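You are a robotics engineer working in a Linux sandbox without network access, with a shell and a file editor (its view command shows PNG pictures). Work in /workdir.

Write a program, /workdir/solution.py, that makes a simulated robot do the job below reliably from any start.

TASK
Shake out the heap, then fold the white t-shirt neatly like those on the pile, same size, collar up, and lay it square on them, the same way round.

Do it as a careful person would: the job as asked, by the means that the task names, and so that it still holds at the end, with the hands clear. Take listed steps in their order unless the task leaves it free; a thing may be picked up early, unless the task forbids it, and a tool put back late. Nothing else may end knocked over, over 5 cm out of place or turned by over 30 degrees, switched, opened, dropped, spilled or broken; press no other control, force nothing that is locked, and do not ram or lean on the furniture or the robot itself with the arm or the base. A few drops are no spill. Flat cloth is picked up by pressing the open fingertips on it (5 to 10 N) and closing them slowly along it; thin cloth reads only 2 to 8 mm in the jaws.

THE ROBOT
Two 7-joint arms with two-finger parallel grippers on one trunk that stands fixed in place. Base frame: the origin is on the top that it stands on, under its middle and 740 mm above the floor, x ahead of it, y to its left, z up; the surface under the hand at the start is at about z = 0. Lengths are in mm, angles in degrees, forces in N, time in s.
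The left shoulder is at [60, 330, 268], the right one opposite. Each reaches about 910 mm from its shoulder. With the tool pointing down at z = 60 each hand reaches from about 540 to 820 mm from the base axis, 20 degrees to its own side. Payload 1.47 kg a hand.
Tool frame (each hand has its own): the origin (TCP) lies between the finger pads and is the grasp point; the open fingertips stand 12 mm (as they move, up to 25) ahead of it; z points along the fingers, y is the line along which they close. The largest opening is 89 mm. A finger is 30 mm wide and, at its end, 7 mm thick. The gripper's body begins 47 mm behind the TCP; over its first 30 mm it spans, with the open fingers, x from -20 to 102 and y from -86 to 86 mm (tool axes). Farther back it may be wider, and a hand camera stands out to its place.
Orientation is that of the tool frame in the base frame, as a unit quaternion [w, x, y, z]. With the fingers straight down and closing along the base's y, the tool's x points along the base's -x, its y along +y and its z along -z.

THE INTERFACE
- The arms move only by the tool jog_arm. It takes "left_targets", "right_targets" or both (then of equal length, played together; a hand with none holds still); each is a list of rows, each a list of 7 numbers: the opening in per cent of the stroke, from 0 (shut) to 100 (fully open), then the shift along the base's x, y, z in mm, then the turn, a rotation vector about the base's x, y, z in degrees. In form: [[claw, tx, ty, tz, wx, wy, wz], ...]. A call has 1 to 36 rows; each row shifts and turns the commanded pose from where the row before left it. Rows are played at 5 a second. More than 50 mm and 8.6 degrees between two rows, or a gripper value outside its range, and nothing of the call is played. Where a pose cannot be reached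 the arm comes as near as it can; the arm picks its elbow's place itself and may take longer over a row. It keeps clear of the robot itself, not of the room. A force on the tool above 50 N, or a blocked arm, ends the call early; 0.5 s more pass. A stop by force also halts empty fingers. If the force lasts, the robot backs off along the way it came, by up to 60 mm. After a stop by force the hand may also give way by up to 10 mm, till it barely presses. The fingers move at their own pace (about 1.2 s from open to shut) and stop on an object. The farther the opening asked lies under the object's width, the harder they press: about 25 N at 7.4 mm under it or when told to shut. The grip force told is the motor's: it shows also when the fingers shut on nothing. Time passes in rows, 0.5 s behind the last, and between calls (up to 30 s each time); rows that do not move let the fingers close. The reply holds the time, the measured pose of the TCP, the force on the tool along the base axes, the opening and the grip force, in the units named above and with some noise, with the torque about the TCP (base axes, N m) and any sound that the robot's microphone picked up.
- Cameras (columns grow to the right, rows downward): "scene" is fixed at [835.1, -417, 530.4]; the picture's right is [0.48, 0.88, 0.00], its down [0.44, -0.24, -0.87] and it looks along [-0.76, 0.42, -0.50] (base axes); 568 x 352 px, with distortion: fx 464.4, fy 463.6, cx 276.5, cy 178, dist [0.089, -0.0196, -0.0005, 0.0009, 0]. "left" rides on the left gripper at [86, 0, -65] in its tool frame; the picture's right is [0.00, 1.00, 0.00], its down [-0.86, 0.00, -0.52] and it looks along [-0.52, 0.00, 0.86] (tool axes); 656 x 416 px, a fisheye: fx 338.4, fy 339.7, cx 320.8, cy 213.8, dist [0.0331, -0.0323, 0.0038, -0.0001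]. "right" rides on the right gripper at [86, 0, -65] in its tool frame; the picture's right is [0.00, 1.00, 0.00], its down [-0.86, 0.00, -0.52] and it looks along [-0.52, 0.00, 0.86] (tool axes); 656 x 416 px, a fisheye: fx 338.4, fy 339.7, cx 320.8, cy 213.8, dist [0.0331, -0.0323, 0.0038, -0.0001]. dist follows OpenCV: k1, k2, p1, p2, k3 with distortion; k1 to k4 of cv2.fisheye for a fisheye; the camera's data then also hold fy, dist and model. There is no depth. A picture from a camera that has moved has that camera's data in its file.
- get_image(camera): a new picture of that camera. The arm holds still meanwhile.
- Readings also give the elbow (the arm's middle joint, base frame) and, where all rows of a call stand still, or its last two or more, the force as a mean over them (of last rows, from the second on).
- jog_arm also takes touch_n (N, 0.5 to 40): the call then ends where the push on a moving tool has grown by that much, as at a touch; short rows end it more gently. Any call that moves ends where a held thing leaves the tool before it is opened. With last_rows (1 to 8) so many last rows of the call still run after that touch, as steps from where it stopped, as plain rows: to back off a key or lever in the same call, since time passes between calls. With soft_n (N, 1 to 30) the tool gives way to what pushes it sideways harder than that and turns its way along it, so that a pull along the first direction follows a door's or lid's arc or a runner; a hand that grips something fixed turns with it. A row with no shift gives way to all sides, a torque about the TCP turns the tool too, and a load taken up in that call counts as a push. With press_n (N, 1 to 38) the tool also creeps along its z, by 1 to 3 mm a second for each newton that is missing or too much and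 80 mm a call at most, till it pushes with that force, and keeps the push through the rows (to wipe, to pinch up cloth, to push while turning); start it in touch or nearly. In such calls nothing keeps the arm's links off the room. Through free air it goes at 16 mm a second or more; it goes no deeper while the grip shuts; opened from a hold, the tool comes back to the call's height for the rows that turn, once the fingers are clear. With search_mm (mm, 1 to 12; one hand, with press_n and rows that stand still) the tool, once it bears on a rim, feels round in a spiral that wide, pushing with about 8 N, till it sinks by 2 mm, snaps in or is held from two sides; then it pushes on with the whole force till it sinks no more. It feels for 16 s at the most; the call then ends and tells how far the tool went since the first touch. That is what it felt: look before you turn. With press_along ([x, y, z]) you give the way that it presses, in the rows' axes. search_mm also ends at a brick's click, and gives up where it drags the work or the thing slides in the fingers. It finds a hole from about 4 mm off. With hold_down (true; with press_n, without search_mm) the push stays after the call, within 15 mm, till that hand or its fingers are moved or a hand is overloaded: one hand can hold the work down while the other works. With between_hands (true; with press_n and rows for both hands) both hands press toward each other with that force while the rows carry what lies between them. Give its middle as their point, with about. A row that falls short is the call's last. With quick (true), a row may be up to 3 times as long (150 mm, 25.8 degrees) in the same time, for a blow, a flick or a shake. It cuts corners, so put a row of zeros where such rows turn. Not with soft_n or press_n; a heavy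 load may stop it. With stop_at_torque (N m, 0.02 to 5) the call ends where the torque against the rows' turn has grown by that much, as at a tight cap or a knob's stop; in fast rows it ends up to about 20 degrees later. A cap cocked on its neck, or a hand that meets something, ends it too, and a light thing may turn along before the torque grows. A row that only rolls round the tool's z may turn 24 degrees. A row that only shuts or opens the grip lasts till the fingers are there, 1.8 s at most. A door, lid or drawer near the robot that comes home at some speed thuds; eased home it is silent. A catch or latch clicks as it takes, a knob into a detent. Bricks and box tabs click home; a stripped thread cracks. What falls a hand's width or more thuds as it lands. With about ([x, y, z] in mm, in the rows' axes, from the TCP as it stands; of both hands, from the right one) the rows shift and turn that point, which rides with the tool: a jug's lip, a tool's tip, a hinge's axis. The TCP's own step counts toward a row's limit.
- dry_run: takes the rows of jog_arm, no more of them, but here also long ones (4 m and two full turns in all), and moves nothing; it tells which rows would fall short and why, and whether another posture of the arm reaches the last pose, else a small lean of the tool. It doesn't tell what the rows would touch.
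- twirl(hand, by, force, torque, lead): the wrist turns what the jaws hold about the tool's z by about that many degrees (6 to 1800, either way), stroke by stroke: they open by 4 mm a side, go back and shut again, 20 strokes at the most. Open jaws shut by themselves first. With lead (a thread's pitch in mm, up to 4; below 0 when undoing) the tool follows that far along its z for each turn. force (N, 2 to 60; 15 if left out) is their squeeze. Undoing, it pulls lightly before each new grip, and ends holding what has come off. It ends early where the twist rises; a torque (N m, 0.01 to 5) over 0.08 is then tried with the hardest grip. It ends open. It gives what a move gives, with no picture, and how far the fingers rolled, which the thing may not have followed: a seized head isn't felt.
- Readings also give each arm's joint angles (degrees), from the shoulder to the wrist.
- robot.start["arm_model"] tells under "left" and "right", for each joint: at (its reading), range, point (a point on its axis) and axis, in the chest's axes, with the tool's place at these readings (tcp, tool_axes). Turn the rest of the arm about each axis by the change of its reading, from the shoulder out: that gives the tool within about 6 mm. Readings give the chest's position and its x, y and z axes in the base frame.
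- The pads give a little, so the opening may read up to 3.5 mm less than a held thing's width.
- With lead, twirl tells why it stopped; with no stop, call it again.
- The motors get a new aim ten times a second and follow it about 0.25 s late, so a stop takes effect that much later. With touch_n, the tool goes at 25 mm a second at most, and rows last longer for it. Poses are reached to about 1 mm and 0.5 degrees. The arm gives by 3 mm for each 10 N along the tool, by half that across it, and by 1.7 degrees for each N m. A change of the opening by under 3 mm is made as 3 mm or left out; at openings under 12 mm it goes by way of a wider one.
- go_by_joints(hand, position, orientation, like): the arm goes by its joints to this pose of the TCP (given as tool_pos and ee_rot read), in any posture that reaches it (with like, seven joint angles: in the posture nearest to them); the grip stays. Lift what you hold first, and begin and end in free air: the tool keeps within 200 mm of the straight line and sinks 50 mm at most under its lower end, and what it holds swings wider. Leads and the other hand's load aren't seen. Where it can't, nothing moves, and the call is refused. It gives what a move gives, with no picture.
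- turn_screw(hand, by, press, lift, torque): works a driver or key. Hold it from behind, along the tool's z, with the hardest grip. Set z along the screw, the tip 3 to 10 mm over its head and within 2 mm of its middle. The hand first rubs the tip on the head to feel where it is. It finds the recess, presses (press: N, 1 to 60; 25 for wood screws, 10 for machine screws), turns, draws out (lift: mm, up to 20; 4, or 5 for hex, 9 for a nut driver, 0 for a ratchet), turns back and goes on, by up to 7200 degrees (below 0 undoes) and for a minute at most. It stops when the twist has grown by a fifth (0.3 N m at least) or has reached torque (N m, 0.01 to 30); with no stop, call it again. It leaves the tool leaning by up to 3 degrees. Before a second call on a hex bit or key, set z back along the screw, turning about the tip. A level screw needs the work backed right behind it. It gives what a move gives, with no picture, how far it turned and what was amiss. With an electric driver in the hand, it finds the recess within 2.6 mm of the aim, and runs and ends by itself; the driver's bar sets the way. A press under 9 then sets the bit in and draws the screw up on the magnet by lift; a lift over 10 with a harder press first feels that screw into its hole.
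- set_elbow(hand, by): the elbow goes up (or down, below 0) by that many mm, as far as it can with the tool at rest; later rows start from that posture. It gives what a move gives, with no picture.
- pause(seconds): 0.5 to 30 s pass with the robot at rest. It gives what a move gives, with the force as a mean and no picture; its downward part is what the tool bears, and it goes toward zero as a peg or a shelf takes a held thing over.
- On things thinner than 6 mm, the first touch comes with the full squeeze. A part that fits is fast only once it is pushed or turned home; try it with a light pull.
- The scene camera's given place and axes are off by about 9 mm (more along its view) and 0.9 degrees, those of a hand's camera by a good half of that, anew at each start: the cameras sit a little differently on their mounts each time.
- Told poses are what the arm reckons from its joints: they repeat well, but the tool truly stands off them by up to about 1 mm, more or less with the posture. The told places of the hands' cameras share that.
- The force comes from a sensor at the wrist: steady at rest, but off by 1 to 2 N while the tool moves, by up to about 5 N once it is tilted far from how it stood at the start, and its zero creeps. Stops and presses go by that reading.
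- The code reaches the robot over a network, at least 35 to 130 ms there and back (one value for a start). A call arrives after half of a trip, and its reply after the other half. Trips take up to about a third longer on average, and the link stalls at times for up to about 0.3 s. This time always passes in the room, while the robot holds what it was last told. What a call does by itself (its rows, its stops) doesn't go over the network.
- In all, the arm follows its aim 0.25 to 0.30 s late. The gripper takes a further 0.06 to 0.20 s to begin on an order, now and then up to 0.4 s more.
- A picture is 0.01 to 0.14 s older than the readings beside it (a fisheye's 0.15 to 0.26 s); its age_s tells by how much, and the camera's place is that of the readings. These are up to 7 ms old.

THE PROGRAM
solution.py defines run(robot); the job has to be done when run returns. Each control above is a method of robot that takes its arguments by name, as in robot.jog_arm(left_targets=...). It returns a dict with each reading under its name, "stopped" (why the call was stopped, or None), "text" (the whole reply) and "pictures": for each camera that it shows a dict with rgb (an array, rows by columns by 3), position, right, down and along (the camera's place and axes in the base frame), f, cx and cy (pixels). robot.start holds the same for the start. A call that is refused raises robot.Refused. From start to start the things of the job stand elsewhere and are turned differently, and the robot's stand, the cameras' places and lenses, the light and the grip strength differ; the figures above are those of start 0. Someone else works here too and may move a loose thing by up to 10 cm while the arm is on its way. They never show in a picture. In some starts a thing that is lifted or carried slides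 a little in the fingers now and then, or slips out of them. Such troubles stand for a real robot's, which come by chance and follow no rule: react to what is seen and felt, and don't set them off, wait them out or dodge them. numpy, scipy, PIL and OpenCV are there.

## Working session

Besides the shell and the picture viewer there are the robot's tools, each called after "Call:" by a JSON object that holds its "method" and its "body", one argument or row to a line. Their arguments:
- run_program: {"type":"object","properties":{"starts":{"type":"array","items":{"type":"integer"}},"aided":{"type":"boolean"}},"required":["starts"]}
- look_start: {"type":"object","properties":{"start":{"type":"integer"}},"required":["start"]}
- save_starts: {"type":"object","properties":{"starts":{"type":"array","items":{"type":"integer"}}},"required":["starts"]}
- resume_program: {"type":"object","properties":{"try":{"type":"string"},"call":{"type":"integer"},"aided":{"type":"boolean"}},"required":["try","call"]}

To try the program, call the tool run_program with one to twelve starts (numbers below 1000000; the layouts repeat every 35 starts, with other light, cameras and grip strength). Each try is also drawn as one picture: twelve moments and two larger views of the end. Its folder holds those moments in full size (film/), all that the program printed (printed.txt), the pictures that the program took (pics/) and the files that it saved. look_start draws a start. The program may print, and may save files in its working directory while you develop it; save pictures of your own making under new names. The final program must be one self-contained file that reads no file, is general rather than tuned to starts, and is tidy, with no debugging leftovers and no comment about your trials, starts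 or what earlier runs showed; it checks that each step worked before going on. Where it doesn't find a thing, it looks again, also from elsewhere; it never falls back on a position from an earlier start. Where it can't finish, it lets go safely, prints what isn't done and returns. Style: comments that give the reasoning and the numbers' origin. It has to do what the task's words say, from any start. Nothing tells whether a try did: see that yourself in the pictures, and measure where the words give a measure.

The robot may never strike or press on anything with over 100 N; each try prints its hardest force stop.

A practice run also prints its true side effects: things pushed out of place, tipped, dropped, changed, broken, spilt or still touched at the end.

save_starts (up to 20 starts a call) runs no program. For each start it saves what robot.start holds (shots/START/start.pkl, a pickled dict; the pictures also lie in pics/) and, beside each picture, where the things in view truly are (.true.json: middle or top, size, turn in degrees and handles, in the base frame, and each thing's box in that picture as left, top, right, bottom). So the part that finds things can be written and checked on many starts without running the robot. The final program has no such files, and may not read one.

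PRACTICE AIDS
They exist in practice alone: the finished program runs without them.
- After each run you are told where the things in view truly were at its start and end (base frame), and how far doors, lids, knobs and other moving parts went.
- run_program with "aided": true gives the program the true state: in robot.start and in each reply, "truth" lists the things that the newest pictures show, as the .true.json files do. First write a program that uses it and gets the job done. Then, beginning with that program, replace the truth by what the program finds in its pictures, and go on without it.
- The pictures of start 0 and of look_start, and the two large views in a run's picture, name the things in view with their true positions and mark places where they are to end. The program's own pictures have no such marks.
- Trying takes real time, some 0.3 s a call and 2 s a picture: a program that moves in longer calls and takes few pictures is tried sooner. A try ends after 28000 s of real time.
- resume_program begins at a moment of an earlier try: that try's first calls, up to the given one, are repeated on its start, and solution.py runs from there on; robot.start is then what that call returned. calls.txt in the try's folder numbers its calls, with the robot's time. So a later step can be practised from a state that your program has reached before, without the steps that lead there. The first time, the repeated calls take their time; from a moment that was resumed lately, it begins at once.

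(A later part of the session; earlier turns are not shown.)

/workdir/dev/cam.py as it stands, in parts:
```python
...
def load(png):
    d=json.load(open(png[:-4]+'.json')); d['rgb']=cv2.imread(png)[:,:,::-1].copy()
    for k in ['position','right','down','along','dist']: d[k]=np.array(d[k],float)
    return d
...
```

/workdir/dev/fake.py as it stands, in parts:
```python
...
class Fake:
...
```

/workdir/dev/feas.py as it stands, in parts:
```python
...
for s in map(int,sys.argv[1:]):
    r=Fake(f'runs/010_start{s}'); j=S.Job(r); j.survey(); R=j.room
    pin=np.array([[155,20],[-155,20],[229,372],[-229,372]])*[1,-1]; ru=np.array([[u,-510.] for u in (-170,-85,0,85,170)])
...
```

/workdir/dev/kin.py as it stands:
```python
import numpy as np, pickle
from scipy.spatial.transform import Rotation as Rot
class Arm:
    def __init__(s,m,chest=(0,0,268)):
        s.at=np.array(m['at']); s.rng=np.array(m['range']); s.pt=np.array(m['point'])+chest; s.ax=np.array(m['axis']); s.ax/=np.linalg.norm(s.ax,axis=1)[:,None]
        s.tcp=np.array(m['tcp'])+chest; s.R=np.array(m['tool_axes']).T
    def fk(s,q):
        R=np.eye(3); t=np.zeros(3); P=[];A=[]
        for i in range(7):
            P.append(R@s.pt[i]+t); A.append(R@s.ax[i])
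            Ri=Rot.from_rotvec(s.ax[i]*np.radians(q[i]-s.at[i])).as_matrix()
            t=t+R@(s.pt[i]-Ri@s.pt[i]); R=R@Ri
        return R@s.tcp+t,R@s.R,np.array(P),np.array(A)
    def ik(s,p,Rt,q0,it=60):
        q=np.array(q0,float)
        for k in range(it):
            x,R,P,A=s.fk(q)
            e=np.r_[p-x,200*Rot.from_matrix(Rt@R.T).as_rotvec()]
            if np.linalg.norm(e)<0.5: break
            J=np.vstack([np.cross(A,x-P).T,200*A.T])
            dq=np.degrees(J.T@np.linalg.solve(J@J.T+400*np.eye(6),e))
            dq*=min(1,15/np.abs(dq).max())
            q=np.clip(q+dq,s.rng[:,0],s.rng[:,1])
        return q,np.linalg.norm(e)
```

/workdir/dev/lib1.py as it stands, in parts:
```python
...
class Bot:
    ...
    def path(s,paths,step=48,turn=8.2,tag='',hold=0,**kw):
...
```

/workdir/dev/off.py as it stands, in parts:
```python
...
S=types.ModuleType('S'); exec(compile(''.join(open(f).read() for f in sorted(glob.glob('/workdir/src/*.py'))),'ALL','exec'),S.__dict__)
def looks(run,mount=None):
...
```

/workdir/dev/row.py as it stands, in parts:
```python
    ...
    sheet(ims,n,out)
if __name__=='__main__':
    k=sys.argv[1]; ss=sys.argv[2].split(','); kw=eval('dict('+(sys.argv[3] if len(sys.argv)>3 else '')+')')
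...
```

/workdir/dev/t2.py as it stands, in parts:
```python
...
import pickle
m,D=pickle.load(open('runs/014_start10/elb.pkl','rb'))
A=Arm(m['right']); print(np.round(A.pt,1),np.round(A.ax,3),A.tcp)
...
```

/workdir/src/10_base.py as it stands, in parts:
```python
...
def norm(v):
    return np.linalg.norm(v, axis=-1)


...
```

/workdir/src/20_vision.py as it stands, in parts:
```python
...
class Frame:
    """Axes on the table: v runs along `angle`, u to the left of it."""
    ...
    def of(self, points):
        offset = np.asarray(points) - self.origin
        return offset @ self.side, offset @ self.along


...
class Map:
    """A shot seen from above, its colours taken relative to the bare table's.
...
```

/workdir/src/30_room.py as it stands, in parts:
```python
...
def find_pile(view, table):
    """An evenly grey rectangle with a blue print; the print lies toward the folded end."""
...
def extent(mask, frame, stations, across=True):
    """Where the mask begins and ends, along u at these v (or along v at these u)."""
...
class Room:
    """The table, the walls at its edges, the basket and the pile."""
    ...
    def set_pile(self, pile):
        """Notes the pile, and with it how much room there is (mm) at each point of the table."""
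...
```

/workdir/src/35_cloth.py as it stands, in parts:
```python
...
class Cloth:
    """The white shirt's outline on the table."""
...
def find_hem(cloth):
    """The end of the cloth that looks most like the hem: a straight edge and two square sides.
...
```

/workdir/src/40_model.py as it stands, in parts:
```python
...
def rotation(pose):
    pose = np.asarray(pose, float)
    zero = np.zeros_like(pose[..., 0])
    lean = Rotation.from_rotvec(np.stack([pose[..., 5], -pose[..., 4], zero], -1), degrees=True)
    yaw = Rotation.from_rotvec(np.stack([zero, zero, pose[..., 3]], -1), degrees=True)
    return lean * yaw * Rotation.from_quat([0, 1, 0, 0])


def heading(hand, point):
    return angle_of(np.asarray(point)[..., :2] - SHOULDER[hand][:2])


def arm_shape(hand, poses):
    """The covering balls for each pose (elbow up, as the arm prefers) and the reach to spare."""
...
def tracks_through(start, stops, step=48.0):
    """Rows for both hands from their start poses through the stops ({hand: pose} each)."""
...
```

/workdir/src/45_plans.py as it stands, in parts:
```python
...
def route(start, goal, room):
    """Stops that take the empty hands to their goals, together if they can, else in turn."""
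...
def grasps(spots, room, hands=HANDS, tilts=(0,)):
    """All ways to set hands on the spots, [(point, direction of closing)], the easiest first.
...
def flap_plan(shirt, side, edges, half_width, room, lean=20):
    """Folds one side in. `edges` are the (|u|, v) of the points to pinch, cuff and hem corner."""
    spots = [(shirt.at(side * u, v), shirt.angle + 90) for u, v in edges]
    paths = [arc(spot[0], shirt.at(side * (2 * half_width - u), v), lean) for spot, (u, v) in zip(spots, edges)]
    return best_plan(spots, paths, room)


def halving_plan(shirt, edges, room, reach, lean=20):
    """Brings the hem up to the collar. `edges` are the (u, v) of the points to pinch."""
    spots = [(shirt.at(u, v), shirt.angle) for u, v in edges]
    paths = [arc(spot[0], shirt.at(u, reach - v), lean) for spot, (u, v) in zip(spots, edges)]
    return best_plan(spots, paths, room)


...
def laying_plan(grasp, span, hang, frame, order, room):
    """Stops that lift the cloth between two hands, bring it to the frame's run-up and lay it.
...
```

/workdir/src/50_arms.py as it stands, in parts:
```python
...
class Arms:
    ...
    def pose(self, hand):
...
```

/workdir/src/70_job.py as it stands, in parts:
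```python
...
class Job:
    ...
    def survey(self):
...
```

View /workdir/out/a.png

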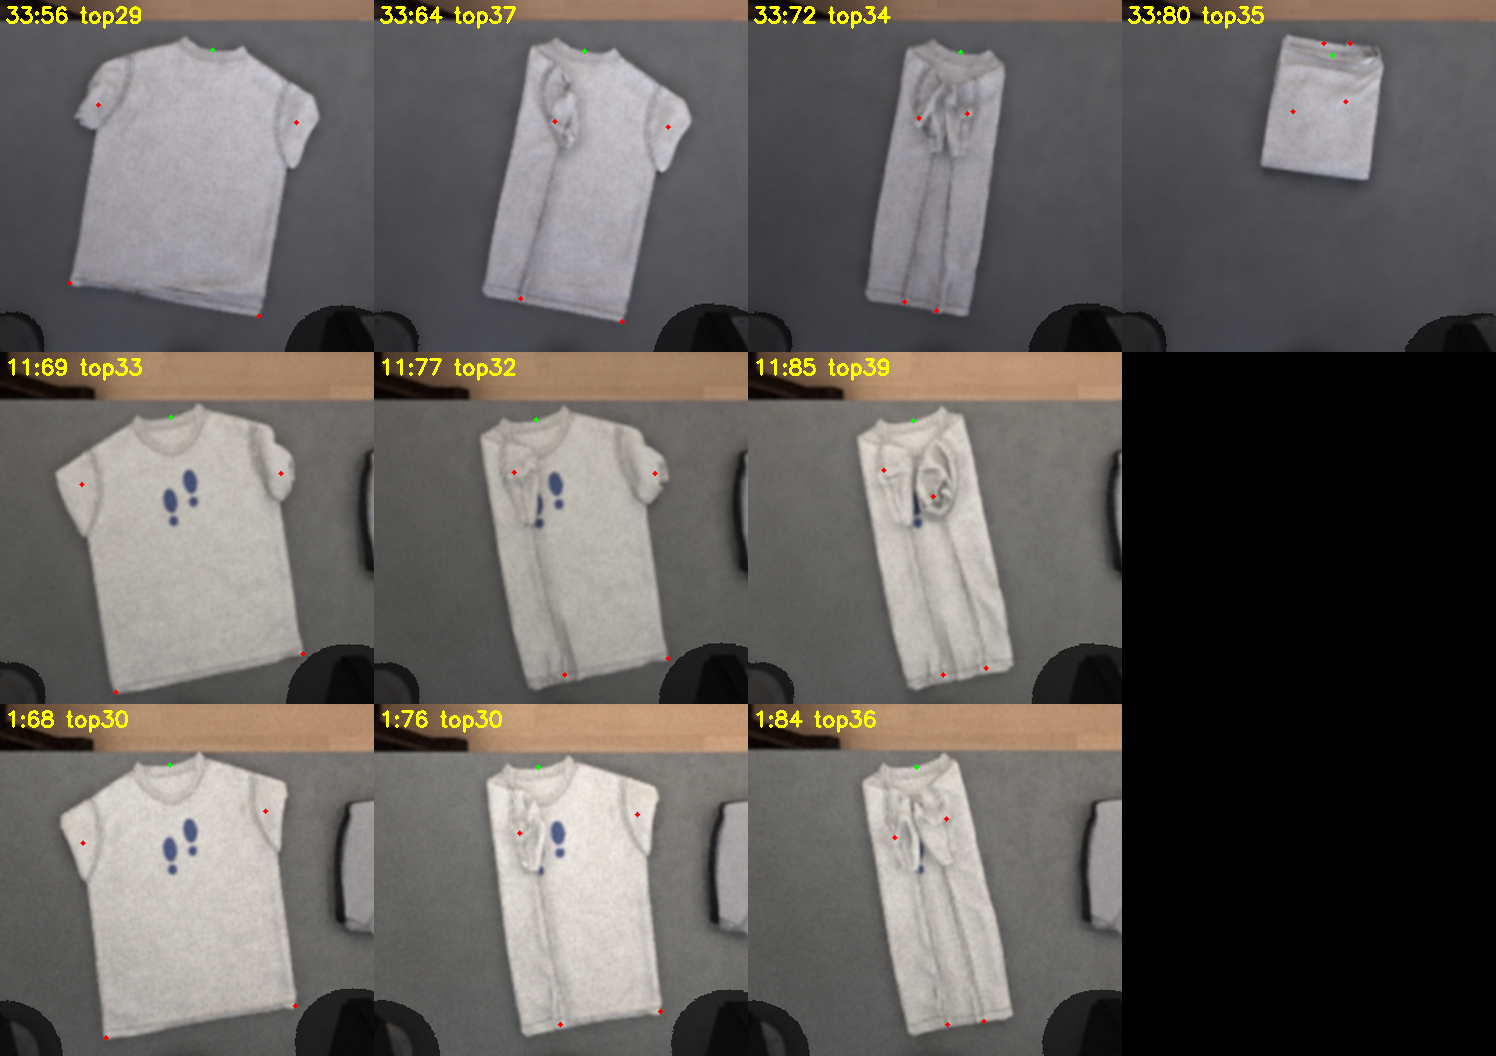

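```bash
cd /workdir && cat > dev/t3.py <<'E'
import sys; sys.path.insert(0,'dev')
from fake import *
from kin import Arm
import pickle
S.say=lambda *a:0
m,D=pickle.load(open('runs/014_start10/elb.pkl','rb'))
A={h:Arm(m[h]) for h in S.HANDS}
def step(a,q,pose,W=np.ones(7),n=3):
    Rt=S.rotation(pose).as_matrix()
    for k in range(n):
        x,R,P,Ax=a.fk(q); e=np.r_[pose[:3]-x,200*S.Rotation.from_matrix(Rt@R.T).as_rotvec()]
        J=np.vstack([np.cross(Ax,x-P).T,200*Ax.T])
        d=np.degrees(W*(J.T@np.linalg.solve((J*W)@J.T+100*np.eye(6),e))); q=q+d*min(1,20/np.abs(d).max())
    return q
def canon(h,pose):
    hd=S.heading(h,pose); sg=1 if h=='right' else -1
    q=np.array([hd*sg,0,0,90,0,90,-(pose[3]-180-hd)*sg]); return step(A[h],q,pose,np.array([1,1,0,1,1,1,1.]),30)
def drift(h,track,q=None):
    q=canon(h,track[0]) if q is None else q; E=[];Q=[]
    for p in track: q=step(A[h],q,p,n=2); E.append(A[h].fk(q)[2][3]); Q.append(q)
    M=S.arm_shape(h,track)[0][:,2]; E=np.array(E)
    return S.norm(E-M),E,M,np.array(Q)
if __name__=='__main__':
  for s in (1,33):
    r=Fake(f'runs/010_start{s}'); j=S.Job(r); j.survey(); R=j.room
    def rep(tag,start,stops):
        T=S.tracks_through(start,stops); o=[]
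        for h in S.HANDS:
            if len(T[h])>1:
                d,E,M,Q=drift(h,T[h]); o.append(f"{h[0]} d0={d[0]:.0f} max={d.max():.0f} end={d[-1]:.0f} xmin={E[:,0].min():.0f}/{M[:,0].min():.0f} q7={np.abs(Q[:,6]).max():.0f}")
        print(s,tag,' | '.join(o))
    for ang,org in ((180,(150,0)),(90,(350,250)),(270,(350,-150)),(0,(560,0))):
        F=S.Frame(org,ang)
        for spots in ([((330.,150),0),((330.,-150),0)],[((500.,100),90),((200.,100),90)]):
            spots=[(np.array(p),c) for p,c in spots]
            for g,order in S.product(S.grasps(spots,R)[:4],(1,-1)):
                gap,stops=S.laying_plan(g,320,460,F,order,R)
                if gap>5:
                    rep(f'to hover',j.view_poses,S.route(j.view_poses,g,R)[0]); rep(f'lay{ang},{order}',g,stops); break
    sh=S.Frame((150,20),0)
    for side in (1,-1):
        p=S.flap_plan(sh,side,[(205,360),(165,20)],108,R)
        if p: rep('to hover',j.view_poses,S.route(j.view_poses,p[0],R)[0]); rep('flap',*p)
    p=S.halving_plan(sh,[(-86,10),(86,10)],R,455)
    if p: rep('half',*p)
E
python3 dev/t3.py
```

```text
1 to hover l d0=0 max=12 end=3 xmin=-43/-42 q7=59 | r d0=2 max=113 end=44 xmin=41/-19 q7=58
1 lay180,-1 l d0=0 max=30 end=30 xmin=-34/-27 q7=76 | r d0=0 max=30 end=30 xmin=-34/-27 q7=76
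1 to hover l d0=0 max=102 end=36 xmin=-58/-42 q7=113 | r d0=2 max=113 end=44 xmin=41/-19 q7=58
1 lay90,-1 l d0=0 max=9 end=8 xmin=18/18 q7=124 | r d0=0 max=170 end=124 xmin=-118/-38 q7=56
1 to hover l d0=0 max=33 end=33 xmin=-29/-28 q7=36 | r d0=2 max=3 end=3 xmin=51/50 q7=74
1 lay90,-1 l d0=0 max=9 end=9 xmin=148/147 q7=56 | r d0=0 max=93 end=8 xmin=7/-37 q7=79
1 to hover l d0=0 max=13 end=13 xmin=-29/-29 q7=17 | r d0=2 max=5 end=5 xmin=57/57 q7=79
1 flap l d0=0 max=7 end=7 xmin=167/166 q7=51 | r d0=0 max=8 end=8 xmin=82/79 q7=78
1 to hover l d0=0 max=122 end=119 xmin=-82/-37 q7=104 | r d0=2 max=144 end=102 xmin=20/-29 q7=58
1 flap l d0=0 max=3 end=3 xmin=74/72 q7=77 | r d0=0 max=5 end=4 xmin=174/173 q7=52
33 to hover l d0=0 max=12 end=3 xmin=-43/-42 q7=59 | r d0=2 max=113 end=44 xmin=41/-19 q7=58
33 lay180,-1 l d0=0 max=30 end=30 xmin=-34/-27 q7=76 | r d0=0 max=30 end=30 xmin=-34/-27 q7=76
33 to hover l d0=0 max=102 end=36 xmin=-58/-42 q7=113 | r d0=2 max=113 end=44 xmin=41/-19 q7=58
33 lay90,-1 l d0=0 max=9 end=8 xmin=18/18 q7=124 | r d0=0 max=170 end=124 xmin=-118/-38 q7=56
33 to hover l d0=0 max=33 end=33 xmin=-29/-28 q7=36 | r d0=2 max=3 end=3 xmin=51/50 q7=74
33 lay90,-1 l d0=0 max=9 end=9 xmin=148/147 q7=56 | r d0=0 max=93 end=8 xmin=7/-37 q7=79
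33 to hover l d0=0 max=13 end=13 xmin=-29/-29 q7=17 | r d0=2 max=5 end=5 xmin=57/57 q7=79
33 flap l d0=0 max=7 end=7 xmin=167/166 q7=51 | r d0=0 max=8 end=8 xmin=82/79 q7=78
33 to hover l d0=0 max=122 end=119 xmin=-82/-37 q7=104 | r d0=2 max=144 end=102 xmin=20/-29 q7=58
33 flap l d0=0 max=3 end=3 xmin=74/72 q7=77 | r d0=0 max=5 end=4 xmin=174/173 q7=52
```

```bash
cd /workdir && python3 - <<'E'
import sys; sys.path.insert(0,'dev')
from off import *
im=np.zeros((1040,1100,3),np.uint8)
cols=[(0,0,255),(0,255,0),(255,128,0),(0,255,255),(255,0,255),(255,255,255),(128,128,255),(255,255,0)]
k=0
for s in (33,11,1,0,35,10,22,4,7,2):
    L=[l for l in looks(f'runs/011_start{s}') if 'shot' in l and l['poses'][l['cam']][2]>550 and l['n']>13]
    sh=L[0]['shot']; room=S.Room([sh]); p=S.find_pile(S.Map(sh,40,room.table),room.table); room.set_pile(p)
    for l in L[2:]:
        try: c=S.Cloth(S.Map(l['shot'],6,room.table),room)
        except Exception as e: continue
        H,half,sc=S.find_hem(c)[0]; u,v=H.of(c.edge)
        if sc>0.85:
            lo,hi=S.extent(c.mask,H,[20,100,200,260]); a,b=S.extent(c.mask,H,[-150,-105,-55,0,55,105,150],across=False)
            print(s,l['n'],round(sc,2),'w',hi-lo,'hem',a,'top',b,'ink',len(c.ink),'area',int(c.area/1000),'open',l['truth']['white']['lies_open'])
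            if v.max()>450 and k<8:
                cv2.polylines(im,[np.c_[550+2*u,1000-2*v].astype(np.int32)],True,cols[k],1); k+=1
cv2.imwrite('out/a.png',cv2.resize(im,None,fx=0.7,fy=0.7,interpolation=cv2.INTER_AREA))
E
```

```text
33 45 0.98 w [346. 355. 354. 387.] hem [-4. -2.  0.  1.  1.  1.  1.] top [331. 329. 329. 325. 322. 324. 320.] ink 98 area 123 open 0.67
33 56 0.98 w [351. 351. 353. 353.] hem [ 0. -1. -1.  0.  8.  3. -1.] top [429. 452. 479. 461. 475. 447. 423.] ink 0 area 167 open 0.9
33 64 1.0 w [263. 266. 266. 266.] hem [283.   1.   1.   1.   0.  -1.  nan] top [423. 442. 465. 475. 472. 470.  nan] ink 0 area 128 open 0.7
33 72 0.99 w [190. 194. 193. 192.] hem [nan nan  0.  1.  0. nan nan] top [ nan  nan 486. 471. 482.  nan  nan] ink 0 area 90 open 0.5
33 80 0.99 w [199. 197. 189.  nan] hem [nan nan  0.  0.  0. nan nan] top [ nan  nan 240. 238. 240.  nan  nan] ink 0 area 46 open 0.26
11 35 0.96 w [ 51.  87. 145. 168.] hem [215. 130.  36.   0.  nan  nan  nan] top [455. 358. 319. 216.  nan  nan  nan] ink 0 area 53 open 0.31
11 58 0.96 w [339. 342. 348. 352.] hem [ 7.  2.  1. -1.  0. -2. -1.] top [347. 346. 342. 345. 347. 352. 356.] ink 231 area 130 open 0.7
11 69 0.97 w [354. 355. 354. 353.] hem [ 7.  2.  1.  0.  0. -2.  1.] top [448. 469. 481. 476. 478. 460. 443.] ink 342 area 172 open 0.93
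11 77 0.97 w [262. 270. 274. 276.] hem [288.   5.  -1.   0.  -1.  -2.  nan] top [430. 451. 474. 479. 479. 476.  nan] ink 211 area 133 open 0.72
11 85 0.99 w [197. 207. 206. 205.] hem [ nan 111.   0.  -2.   1. 109.  nan] top [ nan 131. 485. 478. 489. 112.  nan] ink 46 area 97 open 0.54
1 25 0.97 w [ 78. 132. 175. 187.] hem [ nan  nan  nan   9. -38.  51. 146.] top [ nan  nan  nan 151. 336. 412. 379.] ink 0 area 62 open 0.35
1 35 0.9 w [122. 146. 138. 158.] hem [nan nan  8.  2. -3. nan nan] top [ nan  nan 536. 416. 280.  nan  nan] ink 0 area 63 open 0.37
1 57 0.95 w [337. 347. 355. 355.] hem [ 3.  0.  2.  0.  2.  0. -7.] top [415. 421. 421. 414. 415. 399. 394.] ink 359 area 160 open 0.87
1 68 0.97 w [358. 354. 351. 352.] hem [ 3.  3.  2.  2.  0. -4. -3.] top [440. 462. 478. 473. 475. 451. 432.] ink 357 area 167 open 0.9
1 76 0.98 w [259. 265. 268. 272.] hem [288.   0.   2.   3.   0.  -2.  nan] top [423. 445. 469. 474. 477. 473.  nan] ink 186 area 128 open 0.7
1 84 0.99 w [194. 199. 196. 192.] hem [nan nan  0.  2.  0. nan nan] top [ nan  nan 489. 479. 491.  nan  nan] ink 3 area 92 open 0.51
0 81 0.97 w [ 7. 16. 52. nan] hem [nan nan nan  1. 59. nan nan] top [ nan  nan  nan 194. 209.  nan  nan] ink 0 area 10 open 0.25
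35 70 0.86 w [259. 230. 123.  nan] hem [nan  2.  1.  2. -1. 10. nan] top [ nan 227. 234. 204. 192. 199.  nan] ink 185 area 50 open 0.29
10 36 0.96 w [337. 340. 347. 425.] hem [ 6.  2.  5. -2. -1.  0.  2.] top [330. 334. 333. 336. 339. 342. 345.] ink 0 area 127 open 0.7
10 46 0.97 w [331. 339. 349. 389.] hem [-3.  2.  1.  2.  0. -1.  2.] top [327. 401. 444. 433. 444. 414. 368.] ink 0 area 142 open 0.78
10 54 0.94 w [255. 273. 279. 282.] hem [nan  1.  1. -1.  1.  1. nan] top [ nan 344. 418. 436. 432. 432.  nan] ink 0 area 112 open 0.62
22 25 0.89 w [175. 158. 141. 133.] hem [ nan  nan -12.   1.   2.  nan  nan] top [ nan  nan 237. 454. 354.  nan  nan] ink 45 area 57 open 0.33
22 49 0.97 w [341. 349. 351. 438.] hem [ 0.  2.  0.  2.  2. -4. -4.] top [321. 321. 323. 325. 328. 328. 328.] ink 0 area 123 open 0.67
4 36 0.93 w [326. 343. 350. 369.] hem [ 7.  3.  1. -2.  0.  0. -1.] top [337. 338. 338. 287. 267. 271. 291.] ink 0 area 114 open 0.7
4 59 0.89 w [334. 328. 324. 380.] hem [20.  8.  5. -2. -1. -2. -2.] top [280. 294. 260. 236. 243. 268. 322.] ink 0 area 95 open 0.59
7 48 0.98 w [340. 341. 345. 379.] hem [-4. -1.  2.  2.  0.  0.  0.] top [373. 377. 379. 381. 385. 388. 385.] ink 0 area 146 open 0.8
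2 57 0.93 w [318. 334. 344. 348.] hem [10.  2.  1. -2.  2. -2.  2.] top [384. 383. 378. 377. 377. 374. 377.] ink 383 area 143 open 0.78
```

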